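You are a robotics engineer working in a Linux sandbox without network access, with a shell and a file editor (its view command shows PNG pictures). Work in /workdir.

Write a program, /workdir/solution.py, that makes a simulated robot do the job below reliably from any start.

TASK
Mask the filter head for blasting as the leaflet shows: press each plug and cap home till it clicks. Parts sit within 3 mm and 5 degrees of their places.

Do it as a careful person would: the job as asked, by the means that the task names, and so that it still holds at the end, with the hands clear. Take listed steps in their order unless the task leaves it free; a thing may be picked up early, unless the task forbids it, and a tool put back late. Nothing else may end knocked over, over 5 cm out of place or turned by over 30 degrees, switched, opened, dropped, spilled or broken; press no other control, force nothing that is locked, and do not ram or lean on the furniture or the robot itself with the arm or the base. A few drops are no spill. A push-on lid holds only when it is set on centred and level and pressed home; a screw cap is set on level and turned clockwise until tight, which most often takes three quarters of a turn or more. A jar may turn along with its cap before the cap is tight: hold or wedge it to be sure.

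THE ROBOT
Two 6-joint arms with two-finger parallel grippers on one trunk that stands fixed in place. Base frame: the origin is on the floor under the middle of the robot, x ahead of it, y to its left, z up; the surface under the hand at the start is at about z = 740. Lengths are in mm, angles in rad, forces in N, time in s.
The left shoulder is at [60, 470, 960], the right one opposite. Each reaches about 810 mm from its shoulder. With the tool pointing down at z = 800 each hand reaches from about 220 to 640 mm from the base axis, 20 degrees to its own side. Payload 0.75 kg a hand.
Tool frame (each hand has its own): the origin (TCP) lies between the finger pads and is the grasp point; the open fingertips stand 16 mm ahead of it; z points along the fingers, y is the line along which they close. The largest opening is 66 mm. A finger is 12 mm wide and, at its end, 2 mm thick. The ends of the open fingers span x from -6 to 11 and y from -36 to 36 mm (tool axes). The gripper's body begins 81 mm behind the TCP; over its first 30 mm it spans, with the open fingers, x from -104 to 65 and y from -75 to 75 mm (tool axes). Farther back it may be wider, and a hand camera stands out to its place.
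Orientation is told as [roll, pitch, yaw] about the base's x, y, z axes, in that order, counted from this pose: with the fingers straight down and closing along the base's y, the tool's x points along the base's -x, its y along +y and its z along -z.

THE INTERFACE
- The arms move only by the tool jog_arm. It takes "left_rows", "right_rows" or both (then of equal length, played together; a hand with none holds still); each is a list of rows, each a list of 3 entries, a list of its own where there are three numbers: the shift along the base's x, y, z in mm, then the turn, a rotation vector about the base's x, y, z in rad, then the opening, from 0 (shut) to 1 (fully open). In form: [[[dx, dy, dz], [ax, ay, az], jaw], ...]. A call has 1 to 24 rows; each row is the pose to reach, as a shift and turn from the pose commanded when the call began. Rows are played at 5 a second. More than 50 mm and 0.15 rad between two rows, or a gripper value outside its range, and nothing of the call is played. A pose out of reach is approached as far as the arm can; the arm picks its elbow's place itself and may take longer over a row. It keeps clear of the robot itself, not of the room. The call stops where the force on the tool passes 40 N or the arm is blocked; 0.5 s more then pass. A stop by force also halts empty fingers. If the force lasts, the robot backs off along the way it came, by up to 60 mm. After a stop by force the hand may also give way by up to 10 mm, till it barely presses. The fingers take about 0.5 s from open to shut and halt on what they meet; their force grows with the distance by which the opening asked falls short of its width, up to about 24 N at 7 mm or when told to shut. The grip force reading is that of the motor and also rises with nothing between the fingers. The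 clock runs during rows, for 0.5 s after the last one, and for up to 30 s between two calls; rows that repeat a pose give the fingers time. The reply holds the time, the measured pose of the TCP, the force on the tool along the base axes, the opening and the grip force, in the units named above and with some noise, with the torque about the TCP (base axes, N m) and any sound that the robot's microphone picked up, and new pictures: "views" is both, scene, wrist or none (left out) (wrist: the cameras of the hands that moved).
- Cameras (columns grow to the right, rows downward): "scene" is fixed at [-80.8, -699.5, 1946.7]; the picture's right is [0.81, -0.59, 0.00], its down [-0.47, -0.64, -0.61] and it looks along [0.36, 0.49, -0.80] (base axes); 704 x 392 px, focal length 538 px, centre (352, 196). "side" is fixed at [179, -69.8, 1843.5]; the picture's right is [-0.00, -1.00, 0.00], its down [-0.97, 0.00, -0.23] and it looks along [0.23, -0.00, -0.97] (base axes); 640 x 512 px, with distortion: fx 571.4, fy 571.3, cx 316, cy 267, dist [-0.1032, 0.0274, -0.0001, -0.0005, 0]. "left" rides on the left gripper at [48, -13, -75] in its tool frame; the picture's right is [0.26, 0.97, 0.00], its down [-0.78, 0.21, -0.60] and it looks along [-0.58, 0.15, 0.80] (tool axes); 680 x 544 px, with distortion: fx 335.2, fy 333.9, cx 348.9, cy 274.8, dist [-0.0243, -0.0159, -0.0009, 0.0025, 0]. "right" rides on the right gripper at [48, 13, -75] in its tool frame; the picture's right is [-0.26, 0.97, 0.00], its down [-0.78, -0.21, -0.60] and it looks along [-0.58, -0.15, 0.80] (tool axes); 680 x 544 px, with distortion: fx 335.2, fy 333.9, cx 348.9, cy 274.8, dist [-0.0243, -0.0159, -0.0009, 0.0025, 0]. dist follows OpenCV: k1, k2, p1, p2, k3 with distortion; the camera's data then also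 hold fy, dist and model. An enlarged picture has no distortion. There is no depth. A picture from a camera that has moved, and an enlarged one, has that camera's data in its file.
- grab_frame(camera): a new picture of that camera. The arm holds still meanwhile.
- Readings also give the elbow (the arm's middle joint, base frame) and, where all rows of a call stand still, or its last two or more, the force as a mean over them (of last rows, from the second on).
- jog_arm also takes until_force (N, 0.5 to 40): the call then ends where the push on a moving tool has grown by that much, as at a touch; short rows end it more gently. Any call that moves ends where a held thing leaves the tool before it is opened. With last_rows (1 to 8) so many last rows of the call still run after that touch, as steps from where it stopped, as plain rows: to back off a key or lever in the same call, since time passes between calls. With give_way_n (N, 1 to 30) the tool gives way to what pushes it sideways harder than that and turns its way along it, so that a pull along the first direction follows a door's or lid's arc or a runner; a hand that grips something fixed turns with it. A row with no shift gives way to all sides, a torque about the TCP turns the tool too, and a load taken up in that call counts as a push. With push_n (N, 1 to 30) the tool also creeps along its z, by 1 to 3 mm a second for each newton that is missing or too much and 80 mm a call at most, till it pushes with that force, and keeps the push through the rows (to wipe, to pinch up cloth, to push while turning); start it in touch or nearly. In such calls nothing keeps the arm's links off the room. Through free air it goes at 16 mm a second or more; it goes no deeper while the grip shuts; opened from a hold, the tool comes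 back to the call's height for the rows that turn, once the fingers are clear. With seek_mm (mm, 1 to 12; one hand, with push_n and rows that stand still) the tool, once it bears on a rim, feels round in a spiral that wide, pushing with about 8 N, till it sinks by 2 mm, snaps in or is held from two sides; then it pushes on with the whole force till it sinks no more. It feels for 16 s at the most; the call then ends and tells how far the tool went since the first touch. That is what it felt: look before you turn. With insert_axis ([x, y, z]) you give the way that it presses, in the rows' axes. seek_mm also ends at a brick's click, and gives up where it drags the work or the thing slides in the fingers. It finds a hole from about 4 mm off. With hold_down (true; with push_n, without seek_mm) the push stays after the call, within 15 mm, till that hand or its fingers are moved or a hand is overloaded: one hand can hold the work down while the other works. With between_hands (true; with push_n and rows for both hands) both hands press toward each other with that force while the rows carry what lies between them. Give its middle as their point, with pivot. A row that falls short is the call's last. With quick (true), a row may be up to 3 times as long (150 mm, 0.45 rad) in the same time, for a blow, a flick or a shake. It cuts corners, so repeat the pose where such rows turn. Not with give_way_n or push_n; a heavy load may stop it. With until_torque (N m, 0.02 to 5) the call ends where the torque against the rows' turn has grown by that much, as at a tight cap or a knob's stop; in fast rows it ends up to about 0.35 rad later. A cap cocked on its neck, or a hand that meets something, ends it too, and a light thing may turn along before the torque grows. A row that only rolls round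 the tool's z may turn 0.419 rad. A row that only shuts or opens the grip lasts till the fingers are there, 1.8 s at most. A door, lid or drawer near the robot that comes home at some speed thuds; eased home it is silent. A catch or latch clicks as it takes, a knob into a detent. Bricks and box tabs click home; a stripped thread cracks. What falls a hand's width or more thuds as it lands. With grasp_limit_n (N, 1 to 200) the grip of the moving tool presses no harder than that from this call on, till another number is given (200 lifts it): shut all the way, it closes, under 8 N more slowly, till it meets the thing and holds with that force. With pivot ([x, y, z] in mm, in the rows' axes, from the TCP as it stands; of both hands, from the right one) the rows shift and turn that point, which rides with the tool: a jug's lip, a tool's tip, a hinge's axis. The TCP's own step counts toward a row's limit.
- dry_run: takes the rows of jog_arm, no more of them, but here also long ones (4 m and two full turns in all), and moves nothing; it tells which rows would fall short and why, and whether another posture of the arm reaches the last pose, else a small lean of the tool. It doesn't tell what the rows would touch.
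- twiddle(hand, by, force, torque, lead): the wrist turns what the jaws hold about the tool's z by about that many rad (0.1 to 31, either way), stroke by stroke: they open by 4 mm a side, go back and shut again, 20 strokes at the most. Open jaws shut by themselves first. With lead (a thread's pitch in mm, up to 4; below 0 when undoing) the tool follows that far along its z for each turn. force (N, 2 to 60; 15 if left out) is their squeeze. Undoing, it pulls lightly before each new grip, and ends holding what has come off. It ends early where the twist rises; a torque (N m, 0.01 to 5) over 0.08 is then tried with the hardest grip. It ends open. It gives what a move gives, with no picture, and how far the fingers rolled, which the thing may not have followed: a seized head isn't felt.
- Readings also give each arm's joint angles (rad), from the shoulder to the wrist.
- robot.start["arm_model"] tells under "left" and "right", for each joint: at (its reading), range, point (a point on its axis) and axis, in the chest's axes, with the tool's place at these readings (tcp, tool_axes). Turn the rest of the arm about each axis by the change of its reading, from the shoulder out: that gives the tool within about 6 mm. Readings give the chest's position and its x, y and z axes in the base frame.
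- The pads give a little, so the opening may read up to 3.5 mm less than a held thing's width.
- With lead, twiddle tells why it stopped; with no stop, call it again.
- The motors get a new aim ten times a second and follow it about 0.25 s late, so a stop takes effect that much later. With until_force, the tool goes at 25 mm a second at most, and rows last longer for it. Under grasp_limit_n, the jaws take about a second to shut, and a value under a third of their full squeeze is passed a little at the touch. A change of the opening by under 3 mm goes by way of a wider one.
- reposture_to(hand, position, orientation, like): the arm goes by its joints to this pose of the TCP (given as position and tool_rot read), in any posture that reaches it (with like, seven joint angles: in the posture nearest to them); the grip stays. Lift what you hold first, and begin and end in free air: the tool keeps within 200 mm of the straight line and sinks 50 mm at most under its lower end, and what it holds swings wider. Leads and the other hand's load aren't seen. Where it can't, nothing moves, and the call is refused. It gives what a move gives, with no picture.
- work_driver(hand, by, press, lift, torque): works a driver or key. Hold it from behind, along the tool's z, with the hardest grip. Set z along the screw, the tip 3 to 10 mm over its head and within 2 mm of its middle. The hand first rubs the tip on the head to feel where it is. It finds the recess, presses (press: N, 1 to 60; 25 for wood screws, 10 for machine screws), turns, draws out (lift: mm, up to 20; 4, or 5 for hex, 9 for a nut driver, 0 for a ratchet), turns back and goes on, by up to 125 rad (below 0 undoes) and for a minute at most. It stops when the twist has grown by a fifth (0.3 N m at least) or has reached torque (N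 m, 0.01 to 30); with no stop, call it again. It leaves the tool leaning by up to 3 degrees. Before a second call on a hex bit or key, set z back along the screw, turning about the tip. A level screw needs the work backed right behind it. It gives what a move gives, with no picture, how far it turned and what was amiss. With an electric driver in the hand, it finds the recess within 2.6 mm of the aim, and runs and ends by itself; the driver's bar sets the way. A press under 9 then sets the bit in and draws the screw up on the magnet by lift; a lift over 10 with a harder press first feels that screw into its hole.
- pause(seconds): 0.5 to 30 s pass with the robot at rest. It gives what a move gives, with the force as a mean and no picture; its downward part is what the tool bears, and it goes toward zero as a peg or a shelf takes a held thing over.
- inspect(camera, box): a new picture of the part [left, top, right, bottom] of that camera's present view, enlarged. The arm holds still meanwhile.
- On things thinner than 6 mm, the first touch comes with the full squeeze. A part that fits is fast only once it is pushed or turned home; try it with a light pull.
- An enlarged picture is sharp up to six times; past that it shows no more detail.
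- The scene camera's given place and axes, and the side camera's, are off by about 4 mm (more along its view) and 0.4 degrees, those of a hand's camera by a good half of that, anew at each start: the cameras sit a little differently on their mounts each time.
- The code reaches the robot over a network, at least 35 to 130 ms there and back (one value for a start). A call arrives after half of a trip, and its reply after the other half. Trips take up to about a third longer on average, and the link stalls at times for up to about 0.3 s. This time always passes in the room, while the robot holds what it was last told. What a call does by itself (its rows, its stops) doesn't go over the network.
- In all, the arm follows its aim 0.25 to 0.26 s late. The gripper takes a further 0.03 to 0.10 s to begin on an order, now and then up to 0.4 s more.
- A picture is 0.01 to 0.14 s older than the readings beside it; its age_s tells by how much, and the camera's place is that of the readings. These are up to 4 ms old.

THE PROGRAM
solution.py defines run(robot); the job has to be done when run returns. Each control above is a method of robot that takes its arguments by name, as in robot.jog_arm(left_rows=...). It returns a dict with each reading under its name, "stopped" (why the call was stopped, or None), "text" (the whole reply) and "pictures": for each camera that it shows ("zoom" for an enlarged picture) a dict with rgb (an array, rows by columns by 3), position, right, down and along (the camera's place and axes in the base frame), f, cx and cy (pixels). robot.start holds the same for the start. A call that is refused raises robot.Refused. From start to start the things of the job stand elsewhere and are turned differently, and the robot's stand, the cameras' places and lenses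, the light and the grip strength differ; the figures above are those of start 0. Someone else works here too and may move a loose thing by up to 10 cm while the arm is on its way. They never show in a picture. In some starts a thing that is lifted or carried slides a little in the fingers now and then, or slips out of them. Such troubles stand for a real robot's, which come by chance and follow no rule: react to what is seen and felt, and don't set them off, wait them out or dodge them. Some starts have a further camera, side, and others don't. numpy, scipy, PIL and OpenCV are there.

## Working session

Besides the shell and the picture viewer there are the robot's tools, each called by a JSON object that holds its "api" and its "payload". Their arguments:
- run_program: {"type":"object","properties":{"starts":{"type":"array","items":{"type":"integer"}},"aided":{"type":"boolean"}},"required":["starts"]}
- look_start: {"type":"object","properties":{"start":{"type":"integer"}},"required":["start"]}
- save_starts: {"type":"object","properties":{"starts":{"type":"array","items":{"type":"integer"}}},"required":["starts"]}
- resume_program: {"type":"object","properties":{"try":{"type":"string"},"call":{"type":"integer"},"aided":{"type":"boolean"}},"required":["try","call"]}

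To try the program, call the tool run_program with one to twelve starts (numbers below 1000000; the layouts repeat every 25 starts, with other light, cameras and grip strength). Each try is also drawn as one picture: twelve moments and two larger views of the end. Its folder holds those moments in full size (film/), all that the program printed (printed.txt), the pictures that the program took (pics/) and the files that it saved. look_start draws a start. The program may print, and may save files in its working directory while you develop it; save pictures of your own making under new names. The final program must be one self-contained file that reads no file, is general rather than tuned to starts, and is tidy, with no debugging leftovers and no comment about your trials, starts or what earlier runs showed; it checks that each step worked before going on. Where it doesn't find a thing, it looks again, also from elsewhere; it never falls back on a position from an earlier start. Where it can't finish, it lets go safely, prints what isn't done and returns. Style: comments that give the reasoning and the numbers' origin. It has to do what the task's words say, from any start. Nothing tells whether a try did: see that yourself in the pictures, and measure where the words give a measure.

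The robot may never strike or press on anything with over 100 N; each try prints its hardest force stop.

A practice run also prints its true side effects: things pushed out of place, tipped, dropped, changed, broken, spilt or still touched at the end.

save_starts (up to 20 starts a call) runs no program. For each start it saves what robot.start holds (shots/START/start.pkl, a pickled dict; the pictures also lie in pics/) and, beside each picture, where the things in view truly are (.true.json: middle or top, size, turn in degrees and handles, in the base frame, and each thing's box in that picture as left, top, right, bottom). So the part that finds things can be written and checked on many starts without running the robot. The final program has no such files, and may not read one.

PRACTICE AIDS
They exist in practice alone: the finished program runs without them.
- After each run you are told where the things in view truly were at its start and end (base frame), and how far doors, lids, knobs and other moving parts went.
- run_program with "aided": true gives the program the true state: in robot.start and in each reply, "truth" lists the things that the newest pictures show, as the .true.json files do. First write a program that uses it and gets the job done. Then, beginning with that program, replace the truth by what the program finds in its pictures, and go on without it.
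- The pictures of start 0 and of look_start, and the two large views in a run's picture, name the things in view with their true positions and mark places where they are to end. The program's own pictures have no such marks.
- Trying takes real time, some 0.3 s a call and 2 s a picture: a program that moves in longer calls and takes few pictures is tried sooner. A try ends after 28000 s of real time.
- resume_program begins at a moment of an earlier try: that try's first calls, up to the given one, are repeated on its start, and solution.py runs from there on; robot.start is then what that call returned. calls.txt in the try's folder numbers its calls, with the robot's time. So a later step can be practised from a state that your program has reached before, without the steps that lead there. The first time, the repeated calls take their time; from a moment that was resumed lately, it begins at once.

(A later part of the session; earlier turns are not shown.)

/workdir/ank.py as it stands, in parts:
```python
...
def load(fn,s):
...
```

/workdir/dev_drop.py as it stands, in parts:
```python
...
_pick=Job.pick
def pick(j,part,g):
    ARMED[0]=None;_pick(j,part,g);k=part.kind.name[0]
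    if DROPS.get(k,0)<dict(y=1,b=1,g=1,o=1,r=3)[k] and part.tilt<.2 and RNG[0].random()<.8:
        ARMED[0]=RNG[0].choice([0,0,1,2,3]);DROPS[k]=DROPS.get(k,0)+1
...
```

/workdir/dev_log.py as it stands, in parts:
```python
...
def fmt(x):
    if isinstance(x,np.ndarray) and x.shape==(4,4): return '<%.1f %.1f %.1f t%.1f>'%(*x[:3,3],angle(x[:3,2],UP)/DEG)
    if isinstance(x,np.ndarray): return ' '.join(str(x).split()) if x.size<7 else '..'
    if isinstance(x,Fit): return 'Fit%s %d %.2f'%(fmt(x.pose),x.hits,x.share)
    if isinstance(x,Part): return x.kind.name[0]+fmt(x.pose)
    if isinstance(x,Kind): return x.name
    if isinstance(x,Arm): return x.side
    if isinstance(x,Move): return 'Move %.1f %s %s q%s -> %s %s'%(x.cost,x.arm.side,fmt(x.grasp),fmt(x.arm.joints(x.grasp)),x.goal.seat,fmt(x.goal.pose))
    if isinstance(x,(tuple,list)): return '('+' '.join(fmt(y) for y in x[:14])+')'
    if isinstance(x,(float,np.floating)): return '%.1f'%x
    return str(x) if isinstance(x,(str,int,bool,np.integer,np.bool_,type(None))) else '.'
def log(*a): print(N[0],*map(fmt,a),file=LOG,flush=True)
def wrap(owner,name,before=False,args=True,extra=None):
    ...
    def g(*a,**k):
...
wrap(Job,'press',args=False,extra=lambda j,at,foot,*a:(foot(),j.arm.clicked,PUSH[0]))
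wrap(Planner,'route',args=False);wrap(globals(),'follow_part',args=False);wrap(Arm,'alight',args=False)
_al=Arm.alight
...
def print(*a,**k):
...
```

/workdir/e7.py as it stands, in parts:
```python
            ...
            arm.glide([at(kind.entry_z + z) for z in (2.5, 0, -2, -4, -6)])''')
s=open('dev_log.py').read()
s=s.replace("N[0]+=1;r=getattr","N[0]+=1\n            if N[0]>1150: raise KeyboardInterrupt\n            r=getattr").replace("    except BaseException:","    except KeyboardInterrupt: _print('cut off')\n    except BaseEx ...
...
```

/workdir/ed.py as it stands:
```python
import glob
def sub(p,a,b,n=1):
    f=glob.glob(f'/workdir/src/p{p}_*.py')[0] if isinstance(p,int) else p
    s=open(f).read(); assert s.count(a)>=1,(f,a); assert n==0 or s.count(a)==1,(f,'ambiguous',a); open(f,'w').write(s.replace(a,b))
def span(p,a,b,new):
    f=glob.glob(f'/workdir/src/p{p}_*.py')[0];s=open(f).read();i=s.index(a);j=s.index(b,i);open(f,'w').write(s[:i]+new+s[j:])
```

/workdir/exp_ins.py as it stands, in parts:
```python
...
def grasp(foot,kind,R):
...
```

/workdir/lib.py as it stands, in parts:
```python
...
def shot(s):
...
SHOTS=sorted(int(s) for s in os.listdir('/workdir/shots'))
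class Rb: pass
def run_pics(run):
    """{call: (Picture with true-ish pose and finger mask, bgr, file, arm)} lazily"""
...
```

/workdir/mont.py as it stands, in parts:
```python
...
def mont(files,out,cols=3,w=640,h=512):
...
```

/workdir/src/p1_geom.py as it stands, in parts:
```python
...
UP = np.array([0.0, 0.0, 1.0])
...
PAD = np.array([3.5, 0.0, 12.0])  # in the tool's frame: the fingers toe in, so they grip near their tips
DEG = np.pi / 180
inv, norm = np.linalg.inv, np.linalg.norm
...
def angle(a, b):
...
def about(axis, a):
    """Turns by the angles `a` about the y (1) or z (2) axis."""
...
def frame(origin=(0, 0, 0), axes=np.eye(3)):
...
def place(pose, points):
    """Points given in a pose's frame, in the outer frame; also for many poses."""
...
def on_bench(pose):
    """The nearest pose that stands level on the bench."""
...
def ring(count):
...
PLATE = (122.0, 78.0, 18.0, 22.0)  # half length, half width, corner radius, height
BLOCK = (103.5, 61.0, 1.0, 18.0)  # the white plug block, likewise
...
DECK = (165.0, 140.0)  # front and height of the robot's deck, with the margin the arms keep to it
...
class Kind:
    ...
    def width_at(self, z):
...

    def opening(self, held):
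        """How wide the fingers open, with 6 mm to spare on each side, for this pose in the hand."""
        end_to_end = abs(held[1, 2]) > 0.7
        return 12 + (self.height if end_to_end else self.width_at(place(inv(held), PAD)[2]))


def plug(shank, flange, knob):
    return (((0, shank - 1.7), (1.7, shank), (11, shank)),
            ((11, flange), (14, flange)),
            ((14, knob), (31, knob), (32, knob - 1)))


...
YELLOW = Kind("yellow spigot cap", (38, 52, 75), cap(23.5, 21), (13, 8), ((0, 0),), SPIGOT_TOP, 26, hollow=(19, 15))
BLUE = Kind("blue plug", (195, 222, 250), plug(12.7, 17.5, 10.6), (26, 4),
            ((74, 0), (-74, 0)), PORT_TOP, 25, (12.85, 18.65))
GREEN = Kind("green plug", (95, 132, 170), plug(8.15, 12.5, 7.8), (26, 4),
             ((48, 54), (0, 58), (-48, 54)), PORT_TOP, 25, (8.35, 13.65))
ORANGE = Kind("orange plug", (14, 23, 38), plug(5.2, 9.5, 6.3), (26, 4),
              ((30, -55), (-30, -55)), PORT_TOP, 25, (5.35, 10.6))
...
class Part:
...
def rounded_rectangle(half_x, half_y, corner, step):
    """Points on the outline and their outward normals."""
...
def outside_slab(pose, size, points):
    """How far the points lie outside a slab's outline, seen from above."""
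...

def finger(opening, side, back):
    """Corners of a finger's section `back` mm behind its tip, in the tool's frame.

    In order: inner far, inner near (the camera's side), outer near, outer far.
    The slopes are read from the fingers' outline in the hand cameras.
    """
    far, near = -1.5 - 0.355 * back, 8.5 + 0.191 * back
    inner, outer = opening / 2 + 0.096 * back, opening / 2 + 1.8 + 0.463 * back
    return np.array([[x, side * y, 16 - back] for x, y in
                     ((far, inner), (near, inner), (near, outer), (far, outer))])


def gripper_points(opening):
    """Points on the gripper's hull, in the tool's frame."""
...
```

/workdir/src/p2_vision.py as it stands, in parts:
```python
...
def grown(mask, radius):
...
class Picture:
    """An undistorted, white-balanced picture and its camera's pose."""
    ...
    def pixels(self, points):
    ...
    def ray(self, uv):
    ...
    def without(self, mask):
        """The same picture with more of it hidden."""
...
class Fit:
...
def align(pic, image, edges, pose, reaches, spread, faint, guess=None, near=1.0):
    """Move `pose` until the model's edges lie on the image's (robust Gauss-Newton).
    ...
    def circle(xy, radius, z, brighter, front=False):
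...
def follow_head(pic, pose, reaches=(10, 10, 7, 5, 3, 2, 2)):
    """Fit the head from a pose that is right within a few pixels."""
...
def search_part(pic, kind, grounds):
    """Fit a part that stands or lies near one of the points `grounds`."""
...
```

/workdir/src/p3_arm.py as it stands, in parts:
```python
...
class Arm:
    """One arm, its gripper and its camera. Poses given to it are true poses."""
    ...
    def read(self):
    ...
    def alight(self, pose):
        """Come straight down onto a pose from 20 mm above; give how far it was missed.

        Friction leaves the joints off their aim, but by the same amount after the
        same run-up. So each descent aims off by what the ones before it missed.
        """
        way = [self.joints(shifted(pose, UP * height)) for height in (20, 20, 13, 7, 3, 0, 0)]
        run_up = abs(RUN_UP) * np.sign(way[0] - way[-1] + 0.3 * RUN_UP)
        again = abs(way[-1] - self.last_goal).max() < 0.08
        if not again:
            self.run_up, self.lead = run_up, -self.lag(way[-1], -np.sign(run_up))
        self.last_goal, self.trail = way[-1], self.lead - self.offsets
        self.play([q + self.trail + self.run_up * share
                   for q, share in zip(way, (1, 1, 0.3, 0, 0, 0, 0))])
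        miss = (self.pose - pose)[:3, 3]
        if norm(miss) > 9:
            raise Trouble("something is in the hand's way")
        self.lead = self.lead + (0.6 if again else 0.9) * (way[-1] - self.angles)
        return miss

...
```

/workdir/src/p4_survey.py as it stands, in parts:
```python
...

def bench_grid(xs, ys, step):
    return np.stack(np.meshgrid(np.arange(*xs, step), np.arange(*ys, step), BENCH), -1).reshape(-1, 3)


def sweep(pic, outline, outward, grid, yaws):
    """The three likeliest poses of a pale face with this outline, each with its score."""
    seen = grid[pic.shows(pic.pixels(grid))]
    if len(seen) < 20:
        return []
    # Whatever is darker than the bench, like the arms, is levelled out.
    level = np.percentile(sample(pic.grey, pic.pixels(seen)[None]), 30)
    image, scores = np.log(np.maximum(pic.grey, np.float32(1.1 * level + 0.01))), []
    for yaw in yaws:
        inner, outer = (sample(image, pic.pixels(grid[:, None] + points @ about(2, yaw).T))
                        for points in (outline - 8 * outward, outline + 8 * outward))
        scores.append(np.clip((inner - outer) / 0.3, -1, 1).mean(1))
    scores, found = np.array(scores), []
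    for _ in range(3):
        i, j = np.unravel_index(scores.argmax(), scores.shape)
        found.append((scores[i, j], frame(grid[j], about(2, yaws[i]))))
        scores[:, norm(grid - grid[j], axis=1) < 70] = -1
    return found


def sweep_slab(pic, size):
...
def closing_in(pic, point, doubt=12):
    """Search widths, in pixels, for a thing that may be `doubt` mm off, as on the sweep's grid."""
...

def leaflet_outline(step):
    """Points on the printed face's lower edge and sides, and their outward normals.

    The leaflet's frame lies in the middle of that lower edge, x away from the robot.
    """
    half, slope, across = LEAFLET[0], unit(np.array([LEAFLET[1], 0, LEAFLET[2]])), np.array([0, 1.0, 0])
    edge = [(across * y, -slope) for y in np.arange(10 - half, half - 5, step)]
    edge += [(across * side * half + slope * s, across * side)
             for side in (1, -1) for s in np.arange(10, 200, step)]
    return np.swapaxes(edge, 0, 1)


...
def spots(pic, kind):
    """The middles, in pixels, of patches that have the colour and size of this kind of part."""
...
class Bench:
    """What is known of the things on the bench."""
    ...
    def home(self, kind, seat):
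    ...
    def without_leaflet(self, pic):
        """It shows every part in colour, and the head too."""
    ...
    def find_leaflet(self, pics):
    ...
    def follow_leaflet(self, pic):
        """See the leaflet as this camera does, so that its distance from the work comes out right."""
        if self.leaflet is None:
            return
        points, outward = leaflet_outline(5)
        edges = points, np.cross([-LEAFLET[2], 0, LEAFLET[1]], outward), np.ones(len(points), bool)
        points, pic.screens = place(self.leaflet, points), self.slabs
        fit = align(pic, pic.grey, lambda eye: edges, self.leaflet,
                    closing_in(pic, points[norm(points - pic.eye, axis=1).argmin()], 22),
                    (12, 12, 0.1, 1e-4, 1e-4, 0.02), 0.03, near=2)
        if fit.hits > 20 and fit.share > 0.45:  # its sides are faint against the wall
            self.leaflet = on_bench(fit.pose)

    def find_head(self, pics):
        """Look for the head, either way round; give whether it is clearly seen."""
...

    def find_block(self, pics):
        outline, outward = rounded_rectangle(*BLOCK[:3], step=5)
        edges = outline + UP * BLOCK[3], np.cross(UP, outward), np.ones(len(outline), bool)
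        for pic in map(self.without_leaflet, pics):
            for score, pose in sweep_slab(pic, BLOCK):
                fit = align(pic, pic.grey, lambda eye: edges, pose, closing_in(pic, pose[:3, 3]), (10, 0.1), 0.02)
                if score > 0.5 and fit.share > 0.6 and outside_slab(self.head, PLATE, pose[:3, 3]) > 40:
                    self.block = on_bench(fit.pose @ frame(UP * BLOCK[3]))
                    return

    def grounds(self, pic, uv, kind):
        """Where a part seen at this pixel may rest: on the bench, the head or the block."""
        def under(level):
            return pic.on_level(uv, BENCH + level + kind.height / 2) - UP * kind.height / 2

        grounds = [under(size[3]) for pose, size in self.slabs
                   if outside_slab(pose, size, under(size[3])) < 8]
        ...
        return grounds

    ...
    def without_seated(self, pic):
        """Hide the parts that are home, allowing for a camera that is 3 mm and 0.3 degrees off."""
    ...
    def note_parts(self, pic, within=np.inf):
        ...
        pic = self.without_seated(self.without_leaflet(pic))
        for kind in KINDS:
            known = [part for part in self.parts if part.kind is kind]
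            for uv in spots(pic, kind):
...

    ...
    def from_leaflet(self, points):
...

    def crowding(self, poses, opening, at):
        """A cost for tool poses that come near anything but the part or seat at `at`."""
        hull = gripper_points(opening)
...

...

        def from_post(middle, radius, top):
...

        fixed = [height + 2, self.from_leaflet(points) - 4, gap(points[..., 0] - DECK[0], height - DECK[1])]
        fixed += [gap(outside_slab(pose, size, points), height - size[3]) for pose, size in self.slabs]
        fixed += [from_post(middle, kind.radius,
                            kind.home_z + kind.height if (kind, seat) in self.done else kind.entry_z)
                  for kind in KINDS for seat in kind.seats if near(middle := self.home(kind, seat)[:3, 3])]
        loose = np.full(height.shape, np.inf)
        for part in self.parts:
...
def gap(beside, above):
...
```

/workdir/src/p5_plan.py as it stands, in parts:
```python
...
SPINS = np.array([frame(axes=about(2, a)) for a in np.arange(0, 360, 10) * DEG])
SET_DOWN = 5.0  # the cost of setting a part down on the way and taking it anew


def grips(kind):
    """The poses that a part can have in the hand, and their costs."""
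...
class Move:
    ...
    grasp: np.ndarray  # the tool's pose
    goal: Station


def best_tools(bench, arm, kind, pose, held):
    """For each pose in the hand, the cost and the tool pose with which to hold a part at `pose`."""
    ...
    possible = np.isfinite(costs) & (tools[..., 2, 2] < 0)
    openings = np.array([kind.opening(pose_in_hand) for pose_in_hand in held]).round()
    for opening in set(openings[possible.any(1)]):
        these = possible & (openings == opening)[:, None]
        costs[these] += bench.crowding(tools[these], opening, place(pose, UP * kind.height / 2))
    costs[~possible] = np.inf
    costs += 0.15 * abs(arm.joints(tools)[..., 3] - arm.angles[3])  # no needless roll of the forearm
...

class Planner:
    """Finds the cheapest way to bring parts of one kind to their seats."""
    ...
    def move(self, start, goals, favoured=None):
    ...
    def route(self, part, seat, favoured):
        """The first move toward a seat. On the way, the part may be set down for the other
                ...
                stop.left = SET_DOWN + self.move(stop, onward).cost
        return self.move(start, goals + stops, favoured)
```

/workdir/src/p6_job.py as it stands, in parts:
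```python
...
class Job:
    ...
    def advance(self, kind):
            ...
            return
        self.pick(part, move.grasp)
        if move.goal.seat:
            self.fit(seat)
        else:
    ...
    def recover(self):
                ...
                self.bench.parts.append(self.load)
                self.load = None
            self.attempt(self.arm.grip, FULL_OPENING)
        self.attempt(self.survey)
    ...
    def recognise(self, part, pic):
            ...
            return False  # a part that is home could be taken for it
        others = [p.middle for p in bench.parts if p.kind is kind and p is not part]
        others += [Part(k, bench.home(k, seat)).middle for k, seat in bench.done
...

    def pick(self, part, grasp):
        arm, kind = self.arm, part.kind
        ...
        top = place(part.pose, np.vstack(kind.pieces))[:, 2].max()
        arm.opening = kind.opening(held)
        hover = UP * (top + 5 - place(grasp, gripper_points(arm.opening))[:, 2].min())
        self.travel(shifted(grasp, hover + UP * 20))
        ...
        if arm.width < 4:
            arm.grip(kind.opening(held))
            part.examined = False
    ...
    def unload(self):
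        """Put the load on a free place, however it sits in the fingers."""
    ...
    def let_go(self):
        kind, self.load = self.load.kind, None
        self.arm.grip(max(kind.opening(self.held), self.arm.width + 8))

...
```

View /workdir/v/a.png

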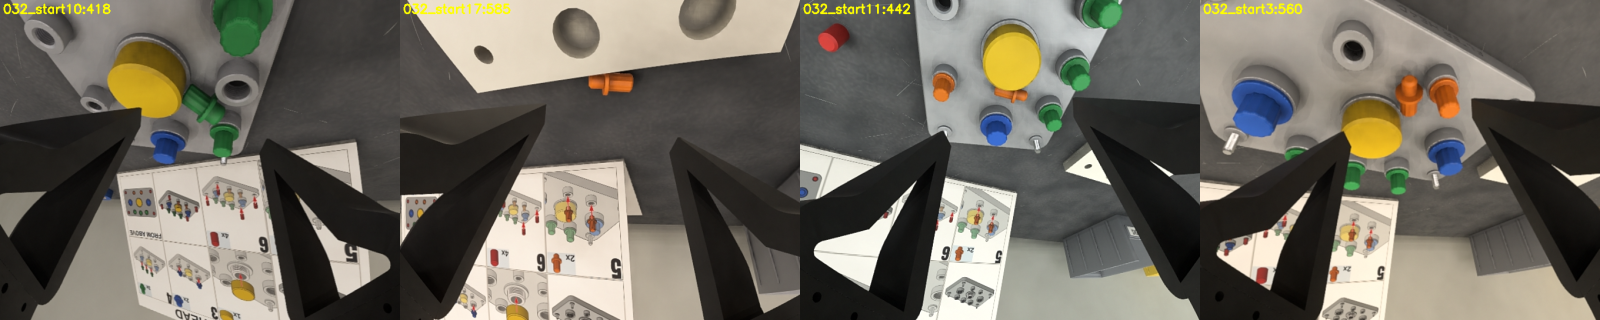

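```bash
cd /workdir && python - <<'E'
from ed import *
span(1,"    def opening(self, held):","def plug(",'''    def breadth(self, held):
        """How broad it is between the fingers, with this pose in the hand."""
        heights = np.linspace(0, self.height, 25)[:, None, None]
        x, y, z = place(held, ring(24) * self.width_at(heights) / 2 + UP * heights).T
        far, near = finger_span(16 - z)
        return 2 * abs(y).max(where=(z < 16) & (far < x) & (x < near), initial=0)


''')
span(1,"def finger(opening, side, back):","    inner, outer =",'''def finger_span(back):
    """The x of a finger's far and near edge, `back` mm behind its tip; the camera's side is near.

    These slopes and those below are read from the fingers' outline in the hand cameras.
    """
    return -1.5 - 0.355 * back, 8.5 + 0.191 * back


def finger(opening, side, back):
    """Corners of a finger's section, in the tool's frame: inner far and near, outer near and far."""
    far, near = finger_span(back)
''')
# block
sub(4,'''def leaflet_outline(step):''','''def block_edges(eye):
    """The block's outline against the bench: on the sides that face the eye, its lower edge."""
    outline, outward = rounded_rectangle(*BLOCK[:3], step=5)
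    away = ((eye - outline) * outward).sum(1, keepdims=True) < 0
    return outline + away * UP * BLOCK[3], np.cross(UP, outward), np.ones(len(outline), bool)


def leaflet_outline(step):''')
span(4,"    def find_block(self, pics):","    def grounds(",'''    def find_block(self, pics):
        for pic in map(self.without_leaflet, pics):
            for score, pose in sweep_slab(pic, BLOCK):
                if score > 0.5 and outside_slab(self.head, PLATE, pose[:3, 3]) > 40 and self.follow_block(pic, pose):
                    return

    def follow_block(self, pic, pose):
        """Fit the block from a rough pose; give whether it is there."""
        fit = align(pic, pic.grey, block_edges, pose, closing_in(pic, pose[:3, 3], 22), ON_BENCH, 0.03, near=2)
        there = fit.hits > 25 and fit.share > 0.55
        if there:
            self.block = on_bench(fit.pose)
        return there

''')
sub(4,'''                    (12, 12, 0.1, 1e-4, 1e-4, 0.02), 0.03, near=2)''','''                    ON_BENCH, 0.03, near=2)''')
sub(4,'''def bench_grid(''','''ON_BENCH = (12, 12, 0.1, 1e-4, 1e-4, 0.02)  # the spread of a thing that can only slide and turn


def bench_grid(''')
sub(4,'''        for kind in KINDS:
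            known =''','''        for kind in filter(self.open_seats, KINDS):
            known =''')
sub(4,'''    def crowding(self, poses, opening, at):
        """A cost for tool poses that come near anything but the part or seat at `at`."""''',
'''    def crowding(self, poses, opening, at, slack=0):
        """A cost for tool poses that come near anything but the part or seat at `at`.

        The head and the block count as `slack` mm smaller all round.
        """''')
sub(4,'''        fixed = [height + 2, self.from_leaflet(points) - 4, gap(points[..., 0] - DECK[0], height - DECK[1])]
        fixed += [gap(outside_slab(pose, size, points), height - size[3]) for pose, size in self.slabs]
        fixed += [from_post(middle, kind.radius,
                            kind.home_z + kind.height if (kind, seat) in self.done else kind.entry_z)
                  for kind in KINDS for seat in kind.seats if near(middle := self.home(kind, seat)[:3, 3])]
''','''        work = [gap(outside_slab(pose, size, points), height - size[3]) for pose, size in self.slabs]
        work += [from_post(middle, kind.radius,
                           kind.home_z + kind.height if (kind, seat) in self.done else kind.entry_z)
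                 for kind in KINDS for seat in kind.seats if near(middle := self.home(kind, seat)[:3, 3])]
        fixed = [np.min(work, 0) + slack, height + 2, self.from_leaflet(points) - 4,
                 gap(points[..., 0] - DECK[0], height - DECK[1])]
''')
# planner
sub(5,'''SET_DOWN = 5.0  # the cost of setting a part down on the way and taking it anew
''','''SET_DOWN = 5.0  # the cost of setting a part down on the way and taking it anew
SPARE = 12.0  # the fingers open this much wider than a part; they come down up to 3 mm off
''')
sub(5,'''    goal: Station


def best_tools(bench, arm, kind, pose, held):''','''    goal: Station = None  # none for any free place
    spare: float = SPARE


def best_tools(bench, arm, kind, pose, held, spare=SPARE):''')
sub(5,'''    openings = np.array([kind.opening(pose_in_hand) for pose_in_hand in held]).round()
    for opening in set(openings[possible.any(1)]):
        these = possible & (openings == opening)[:, None]
        costs[these] += bench.crowding(tools[these], opening, place(pose, UP * kind.height / 2))
''','''    openings = np.zeros(len(held))
    openings[possible.any(1)] = [round(kind.breadth(h) + spare) for h in held[possible.any(1)]]
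    for opening in set(openings) - {0}:
        these, slack = possible & (openings == opening)[:, None], SPARE - spare
        costs[these] += (1 + slack) * bench.crowding(tools[these], opening, Part(kind, pose).middle, slack)
''')
sub(5,'''        return self.move(start, goals + stops, favoured)
''','''        move = self.move(start, goals + stops, favoured)
        return self.rescue(part) if np.isinf(move.cost) and part.examined else move

    def rescue(self, part):
        """A move that takes a part out of a tight place, by the very tips of narrowly opened fingers."""
        held = np.array([frame(PAD + 2 * UP - axes[:, 2] * height, axes) for axes in self.held[:, :3, :3]
                         for height in np.linspace(4, self.kind.height - 4, 5)
                         if abs(axes[1, 2] * (height - self.kind.height / 2)) < 1])  # centred between them
        costs, tools = zip(*(best_tools(self.bench, arm, self.kind, part.pose, held, SPARE / 2)
                             for arm in self.arms))
        # After each failure, the choice among the better ones falls differently.
        costs += np.random.default_rng(part.failures).uniform(0, part.failures, len(held))
        arm, grip = np.unravel_index(costs.argmin(), costs.shape)
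        return Move(costs.min(), self.arms[arm], tools[arm][grip], spare=SPARE / 2)
''')
sub(6,'''        self.pick(part, move.grasp)
        if move.goal.seat:
''','''        self.pick(part, move.grasp, move.spare)
        if not move.goal:
            self.unload()
        elif move.goal.seat:
''')
sub(6,"    def pick(self, part, grasp):","    def pick(self, part, grasp, spare):")
sub(6,"        arm.opening = kind.opening(held)\n","        arm.opening = opening = kind.breadth(held) + spare\n")
sub(6,"gripper_points(arm.opening))[:, 2].min())","gripper_points(opening))[:, 2].min())")
sub(6,"            arm.grip(kind.opening(held))","            arm.grip(opening)")
sub(6,'''        kind, self.load = self.load.kind, None
        self.arm.grip(max(kind.opening(self.held), self.arm.width + 8))''','''        self.load = None
        self.arm.grip(self.arm.width + SPARE)''')
sub(6,'''        others = [p.middle for p in bench.parts''','''        if bench.block is not None and outside_slab(bench.block, BLOCK, part.middle) < 60:
            bench.follow_block(pic.without(grown(pic.coloured, 3)), bench.block)
        others = [p.middle for p in bench.parts''')
sub(3,"        if norm(miss) > 9:","        if norm(miss) > (9 if again else 14):  # in free air it stays under two thirds of that")
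sub('dev_log.py',"x.goal.seat,fmt(x.goal.pose))","x.goal and x.goal.seat,fmt(x.goal.pose) if x.goal else 'RESCUE')")
sub('dev_log.py',"wrap(Planner,'route',args=False);","wrap(Planner,'route',args=False);wrap(Bench,'follow_block',args=False,extra=lambda b,pic,p:(p,b.block));")
sub('dev_drop.py',"def pick(j,part,g):\n    ARMED[0]=None;_pick(j,part,g);","def pick(j,part,g,sp):\n    ARMED[0]=None;_pick(j,part,g,sp);")
E
grep -n "opening(" src/*.py; cat > t21.py <<'E'
from lib import *
for k in KINDS:
    h,c=grips(k);print(k.name,[round(k.breadth(x)) for x in h])
E
python t21.py; sed -n 1,30p t9.py
```

```text
yellow spigot cap [21, 21, 47, 47, 47, 47, 47, 47, 47, 47, 47, 47, 47, 47, 47, 47, 47, 47, 47, 47, 47, 47, 47, 47, 47, 47, 47, 47, 47, 47, 47, 47, 47, 47, 47, 47, 47, 47, 47, 47, 47, 47, 47, 47, 47, 47, 47, 47, 47, 47, 47, 47, 47, 47]
blue plug [32, 32, 25, 25, 25, 25, 25, 35, 35, 35, 35, 21, 21, 21, 21, 21, 21, 21, 21, 21, 21, 21, 21, 21, 21, 21, 21, 21, 21, 21, 21, 21, 21, 21, 21, 21, 21, 21, 21, 21, 21, 21, 21, 21, 35, 35, 35, 35, 25, 25, 25, 25, 25, 25]
green plug [32, 32, 16, 16, 16, 16, 16, 25, 25, 25, 25, 16, 16, 16, 16, 16, 16, 16, 16, 16, 16, 16, 16, 16, 16, 16, 16, 16, 16, 16, 16, 16, 16, 16, 16, 16, 16, 16, 16, 16, 16, 16, 16, 16, 25, 25, 25, 25, 16, 16, 16, 16, 16, 16]
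orange plug [32, 32, 10, 10, 10, 10, 10, 19, 19, 19, 19, 13, 13, 13, 13, 13, 13, 13, 13, 13, 13, 13, 13, 13, 13, 13, 13, 13, 13, 13, 13, 13, 13, 13, 13, 13, 13, 13, 13, 13, 13, 13, 13, 13, 19, 19, 19, 19, 10, 10, 10, 10, 10, 10]
red stud cap [24, 24, 16, 16, 16, 16, 16, 16, 16, 16, 16, 16, 16, 16, 16, 16, 16, 16, 16, 16, 16, 16, 16, 16, 16, 16, 16, 16, 16, 16, 16, 16, 16, 16, 16, 16, 16, 16, 16, 16, 16, 16, 16, 16, 16, 16, 16, 16, 16, 16, 16, 16, 16, 16]
from t6 import *
rng=np.random.default_rng(int(sys.argv[1]));n=0;res={}
t0=time.time()
while time.time()-t0<float(sys.argv[2]):
    s=rng.integers(25);j,b=setup(s)
    for _ in range(8):
        i=rng.integers(5);k=KINDS[i];allp=b.parts;b.parts=[p for p in allp if KINDS.index(p.kind)>i];b.done=[(kk,st) for kk in KINDS[:i] for st in kk.seats]
        while True:
            xy=np.array([rng.uniform(280,690),rng.uniform(-480,480),740])
            if min([outside_slab(p,z,xy) for p,z in b.slabs]+[b.from_leaflet(xy)]+[norm(xy-p.middle)-15 for p in b.parts])>28: break
        r=k.rests[-1 if k is YELLOW else rng.integers(1,len(k.rests))]
        p=Part(k,frame(xy,about(2,rng.uniform(0,6.28)))@r);b.parts.append(p);out=[];t=round(p.tilt/DEG);ok=False
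        for it in range(5):
            pl=Planner(b,j.arms,k);_,seat=pl.pairing([p],None);m=pl.route(p,seat,None)
            if np.isinf(m.cost): break
            out.append(round(m.cost,1))
            if m.goal.seat: ok=True;break
            p.pose=m.goal.pose
        res.setdefault((k.name,t),[]).append(len(out) if ok else -1)
        if not ok: print(s,k.name,t,xy[:2],out)
        b.parts=allp
for k in sorted(res): print(k,sorted(res[k]))
```

```bash
cd /workdir && cat > t22.py <<'E'
from lib import *
r=Rb();r.start=shot(0)[0];arms=[Arm(r,s) for s in('left','right')]
allof=lambda *ks:[(k,s) for k in ks for s in k.seats]
C=[('032_start10',418,(495.7,57.3,-27),None,GREEN,(531,85),allof(YELLOW,BLUE)+[(GREEN,(48,54)),(GREEN,(-48,54))]),
('032_start17',585,(398.5,-19,-56),(487.9,244.5),ORANGE,(555,230),allof(YELLOW,BLUE,GREEN)+[(ORANGE,(30,-55))]),
('032_start11',442,(408.5,-142.1,16),None,ORANGE,(437,-124),allof(YELLOW,BLUE,GREEN)+[(ORANGE,(30,-55))]),
('032_start3',560,(490.4,-142.7,-90),None,ORANGE,(453,-130),allof(YELLOW,BLUE,GREEN)+[(ORANGE,(-30,-55))])]
for run,call,h,bl,k,xy,done in C:
    pic,im,f,a=run_pics(run)(call);b=Bench();b.done=done;b.head=frame([*h[:2],740],about(2,h[2]*DEG))
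    if bl: b.block=frame([*bl,740],about(2,90*DEG));print(b.follow_block(pic.without(grown(pic.coloured,3)),b.block),b.block[:2,3])
    else: b.head=follow_head(pic,b.head).pose
    p=Part(k,frame([*xy,740 if bl else 755]),True,1);pic=b.without_seated(pic);pic.screens=b.slabs
    uv=min(spots(pic,k),key=lambda uv:norm(np.cross(p.middle-pic.eye,pic.ray(uv))));p.pose=search_part(pic,k,b.grounds(pic,uv,k)).pose;b.parts=[p]
    pl=Planner(b,arms,k);print(run,p.middle,p.tilt/DEG,pl.route(p,pl.seats[0].seat,None).spare)
    for p.failures in (1,2,4,6):
        t=time.time();m=pl.rescue(p);h=inv(m.grasp)@p.pose;print('  %.1f'%m.cost,m.arm.side,'axis',h[:3,2],'z %.0f'%place(inv(h),PAD+2*UP)[2],'lean %.0f'%(angle(m.grasp[:3,2],-UP)/DEG),'b %.0f'%k.breadth(h),'%.1fs'%(time.time()-t))
E
(timeout 570 python t4.py > /tmp/t4.out 2>&1 &); python t22.py; sleep 200;  grep -E "block|HEAD" /tmp/t4.out
```

```text
032_start10 [526.9  82.1 775.1] 105.79398602232192 6.0
  0.4 left axis [ 1.   0.  -0.2] z 10 lean 27 b 25 0.1s
  0.4 left axis [ 1.   0.  -0.2] z 10 lean 27 b 25 0.1s
  0.8 left axis [ 1. -0. -0.] z 4 lean 24 b 16 0.1s
  0.4 left axis [ 1. -0. -0.] z 4 lean 24 b 16 0.1s
True [479.1 234.4]
032_start17 [554.2 234.8 746.8] 98.91665135750665 6.0
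  1.1 left axis [ 1.  0. -0.] z 22 lean 9 b 13 0.1s
  0.5 left axis [-1.  0. -0.] z 22 lean 9 b 13 0.1s
  1.2 left axis [ 1.  0. -0.] z 22 lean 9 b 13 0.1s
  1.5 left axis [ 1.   0.  -0.2] z 22 lean 19 b 13 0.1s
032_start11 [ 440.5 -122.7  765.9] 102.3398571823313 6.0
  1.4 right axis [0.9 0.  0.3] z 4 lean 8 b 10 0.2s
  2.2 right axis [0.9 0.  0.3] z 4 lean 8 b 10 0.2s
  4.4 right axis [-0.9  0.   0.5] z 4 lean 18 b 10 0.2s
  3.3 right axis [0.9 0.  0.3] z 4 lean 8 b 10 0.2s
032_start3 [ 455.4 -126.3  766. ] 98.92693424703852 6.0
  0.3 right axis [-0.9 -0.   0.3] z 4 lean 21 b 10 0.1s
  1.5 right axis [-0.9  0.   0.5] z 4 lean 27 b 10 0.1s
  3.5 right axis [-0.9  0.   0.5] z 4 lean 27 b 10 0.1s
  3.4 right axis [-0.9  0.   0.5] z 4 lean 27 b 10 0.1s
```

```bash
cd /workdir && sleep 100; grep -E "block|HEAD|Error" /tmp/t4.out; pgrep -f t4.py
```

```text
22 block [ 1.3 28.2] extra b [ 760. -475.]
32 block [-13.4  21.5]
('side', 'scene') [ 6.2 12.2 18.9] noblock 3 11 [ 3.4  1.1 -0.4] [6.  4.6 1.1]
2 block [-4.5 26.2]
14 block [-17.   33.5]
22 block [ 1.3 28.2] extra b [ 760. -475.]
32 block [-13.4  21.5]
('scene',) [ 7.1 13.2 21.8] noblock 10 5 [ 6.3 19.7 -0.4] [ 5.3 38.3  1. ]
```

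```bash
cd /workdir && cat > t23.py <<'E'
from lib import *
if not os.path.exists('/tmp/blk.pkl'):
    D=[]
    for s in SHOTS[:45]:
        st,T,V=shot(s);b=Bench();pics=[Picture(st['pictures'][c]) for c in('side','scene')]
        t=[t for t in T if t['name']=='plug block']
        if not t: continue
        b.find_leaflet(pics);b.find_head(pics)
        for c,p in zip(('side','scene'),pics): D.append((s,c,p.pose,b.leaflet,b.head,t[0],sweep_slab(b.without_leaflet(p),BLOCK)))
    pickle.dump(D,open('/tmp/blk.pkl','wb'))
D=pickle.load(open('/tmp/blk.pkl','rb'))
o,w=rounded_rectangle(*BLOCK[:3],step=5);top=lambda eye:(o+UP*18,np.cross(UP,w),np.ones(len(o),bool))
R={}
for s,c,pp,lf,hd,t,sw in D:
    pic=Picture(shot(s)[0]['pictures'][c]);pic.pose=pp;b=Bench();b.leaflet=lf;pic=b.without_leaflet(pic)
    for name,e,d,sp,near in(('old',top,12,(10,.1),1),('sil',block_edges,12,(10,.1),1),('sil22',block_edges,22,(12,12,.1,1e-4,1e-4,.02),2),('sil22y',block_edges,22,(12,12,.1,1e-4,1e-4,.1),2),('sil22z',block_edges,22,(12,12,3,.01,.01,.1),2)):
        r=np.nan
        for sc,p in sw:
            if sc>.5 and outside_slab(hd,PLATE,p[:3,3])>40:
                f=align(pic,pic.grey,e,p,closing_in(pic,p[:3,3],d),sp,.02,near=near)
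                if f.share>.55: r=norm(f.pose[:2,3]-t['centre'][:2]);break
        R.setdefault(name,[]).append(r)
for k,v in R.items(): print(k,np.isnan(v).sum(),len(v),np.nanpercentile(v,[50,90,97,100]))
E
timeout 570 python t23.py
```

```text
old 12 88 [ 6.8 12.1 17.8 43.9]
sil 16 88 [ 9.9 20.7 25.3 41.6]
sil22 19 88 [ 9.7 25.4 28.2 45.2]
sil22y 18 88 [ 9.4 23.4 28.2 46.4]
sil22z 13 88 [10.5 24.9 29.4 55.2]
```

```bash
cd /workdir && python - <<'E'
from ed import *
sub('t23.py',"('sil',block_edges,12,(10,.1),1),('sil22',block_edges,22,(12,12,.1,1e-4,1e-4,.02),2),('sil22y',block_edges,22,(12,12,.1,1e-4,1e-4,.1),2),('sil22z',block_edges,22,(12,12,3,.01,.01,.1),2)","('t22',top,22,(12,12,.1,1e-4,1e-4,.02),2),('t22y',top,22,(12,12,.1,1e-4,1e-4,.05),2),('t16',top,16,(12,12,.1,1e-4,1e-4,.02),2),('t22z',top,22,(12,12,3,.01,.01,.1),2)")
E
timeout 570 python t23.py
```

```text
old 12 88 [ 6.8 12.1 17.8 43.9]
t22 13 88 [ 6.2 11.6 18.2 39.1]
t22y 13 88 [ 6.2 11.6 18.2 39.1]
t16 13 88 [ 6.2 11.8 18.2 39.1]
t22z 13 88 [ 5.7 10.8 18.7 34.5]
```

```bash
cd /workdir && python - <<'E'
from ed import *
span(4,"def block_edges(eye):","def leaflet_outline","")
sub(4,'''        fit = align(pic, pic.grey, block_edges, pose, closing_in(pic, pose[:3, 3], 22), ON_BENCH, 0.03, near=2)
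''','''        outline, outward = rounded_rectangle(*BLOCK[:3], step=5)
        edges = outline + UP * BLOCK[3], np.cross(UP, outward), np.ones(len(outline), bool)
        fit = align(pic, pic.grey, lambda eye: edges, pose, closing_in(pic, pose[:3, 3], 22),
                    ON_BENCH, 0.02, near=2)
''')
E
cat > t24.py <<'E'
from lib import *
import re
ims=[]
for run in('029_start72','029_start64','029_start74','030_start59','032_start17'):
    L=open(f'runs/{run}/log.txt').read();bl=[float(x) for x in re.search(r'block <(\S+) (\S+)',L).groups()];B=frame([*bl,740],about(2,90*DEG));g=run_pics(run);n=0
    for m in re.finditer(r'(\d+)   follow_part = Fit<(\S+) (\S+) .*\n\d+   route',L):
        xy=np.array([float(m[2]),float(m[3]),750])
        if outside_slab(B,BLOCK,xy)<60 and n<2:
            n+=1;pic,im,f,a=g(int(m[1]));b=Bench();b.block=B;ok=b.follow_block(pic.without(grown(pic.coloured,3)),B);print(run,m[1],ok,b.block[:2,3]-bl)
            for P,c in((B,(0,0,255)),(b.block,(0,255,0))):
                for uv in pic.pixels(place(P,rounded_rectangle(*BLOCK[:3],5)[0]+UP*18)): cv2.circle(im,tuple(np.clip(uv,-99,999).astype(int)),3,c,-1)
            ims.append(im)
mont(ims[:10],'v/a.png',5,320,256)
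E
python t24.py
```

```text
029_start72 184 True [14.9  4.8]
029_start64 52 False [0. 0.]
029_start64 129 True [0.7 3.5]
029_start74 52 True [0.1 1.5]
029_start74 77 True [16.5  3.1]
030_start59 78 False [0. 0.]
030_start59 211 False [0. 0.]
032_start17 79 False [0. 0.]
032_start17 124 False [0. 0.]
```

View /workdir/v/a.png

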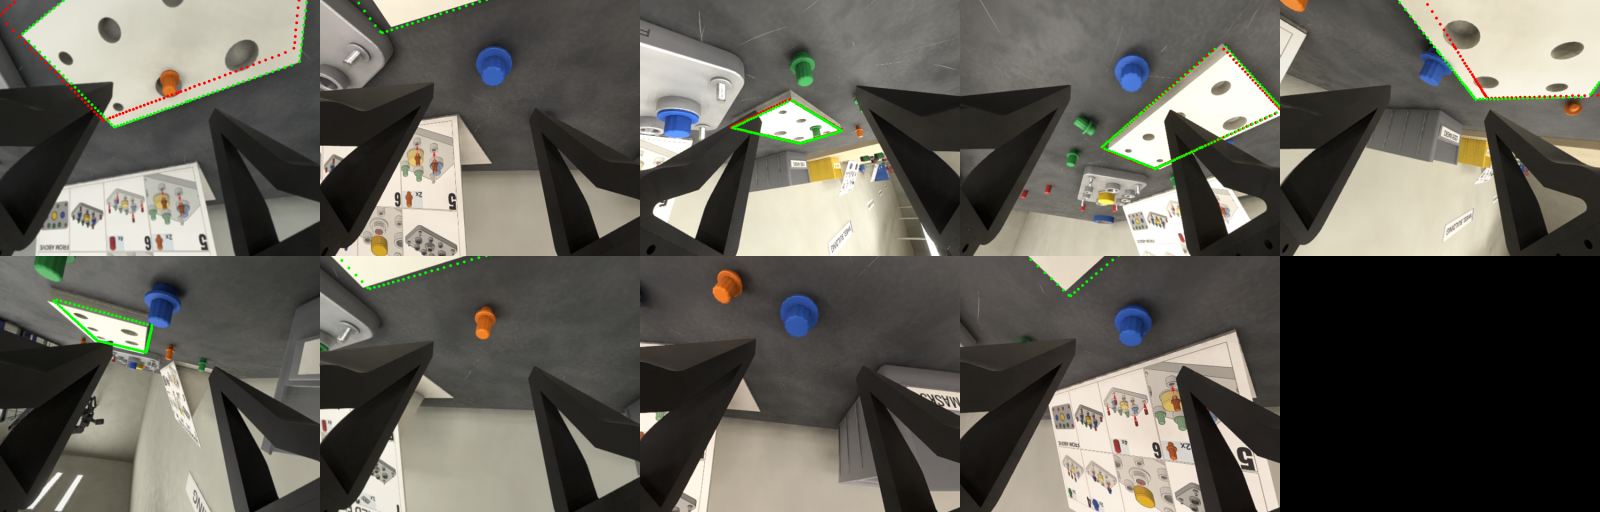

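```bash
cd /workdir && cp -r src bak/src033; cat src/p*.py dev_log.py dev_drop.py > solution.py; python -c "import solution"; timeout 200 python t9.py 1 100 | tail -14
```

```text
('blue plug', 63) [1, 1, 1, 2]
('blue plug', 112) [2]
('blue plug', 180) [3, 3, 3]
('green plug', 65) [1, 1, 1, 1, 1, 2]
('green plug', 105) [2, 2, 2, 2, 3, 3]
('green plug', 180) [3, 3, 3, 3]
('orange plug', 65) [1, 1, 1, 1, 1, 1, 1]
('orange plug', 101) [1, 1, 1, 2]
('orange plug', 180) [2, 2]
('red stud cap', 90) [1, 2, 2]
('red stud cap', 180) [2, 2, 2, 2]
('yellow spigot cap', 180) [2, 2, 2, 2]
```

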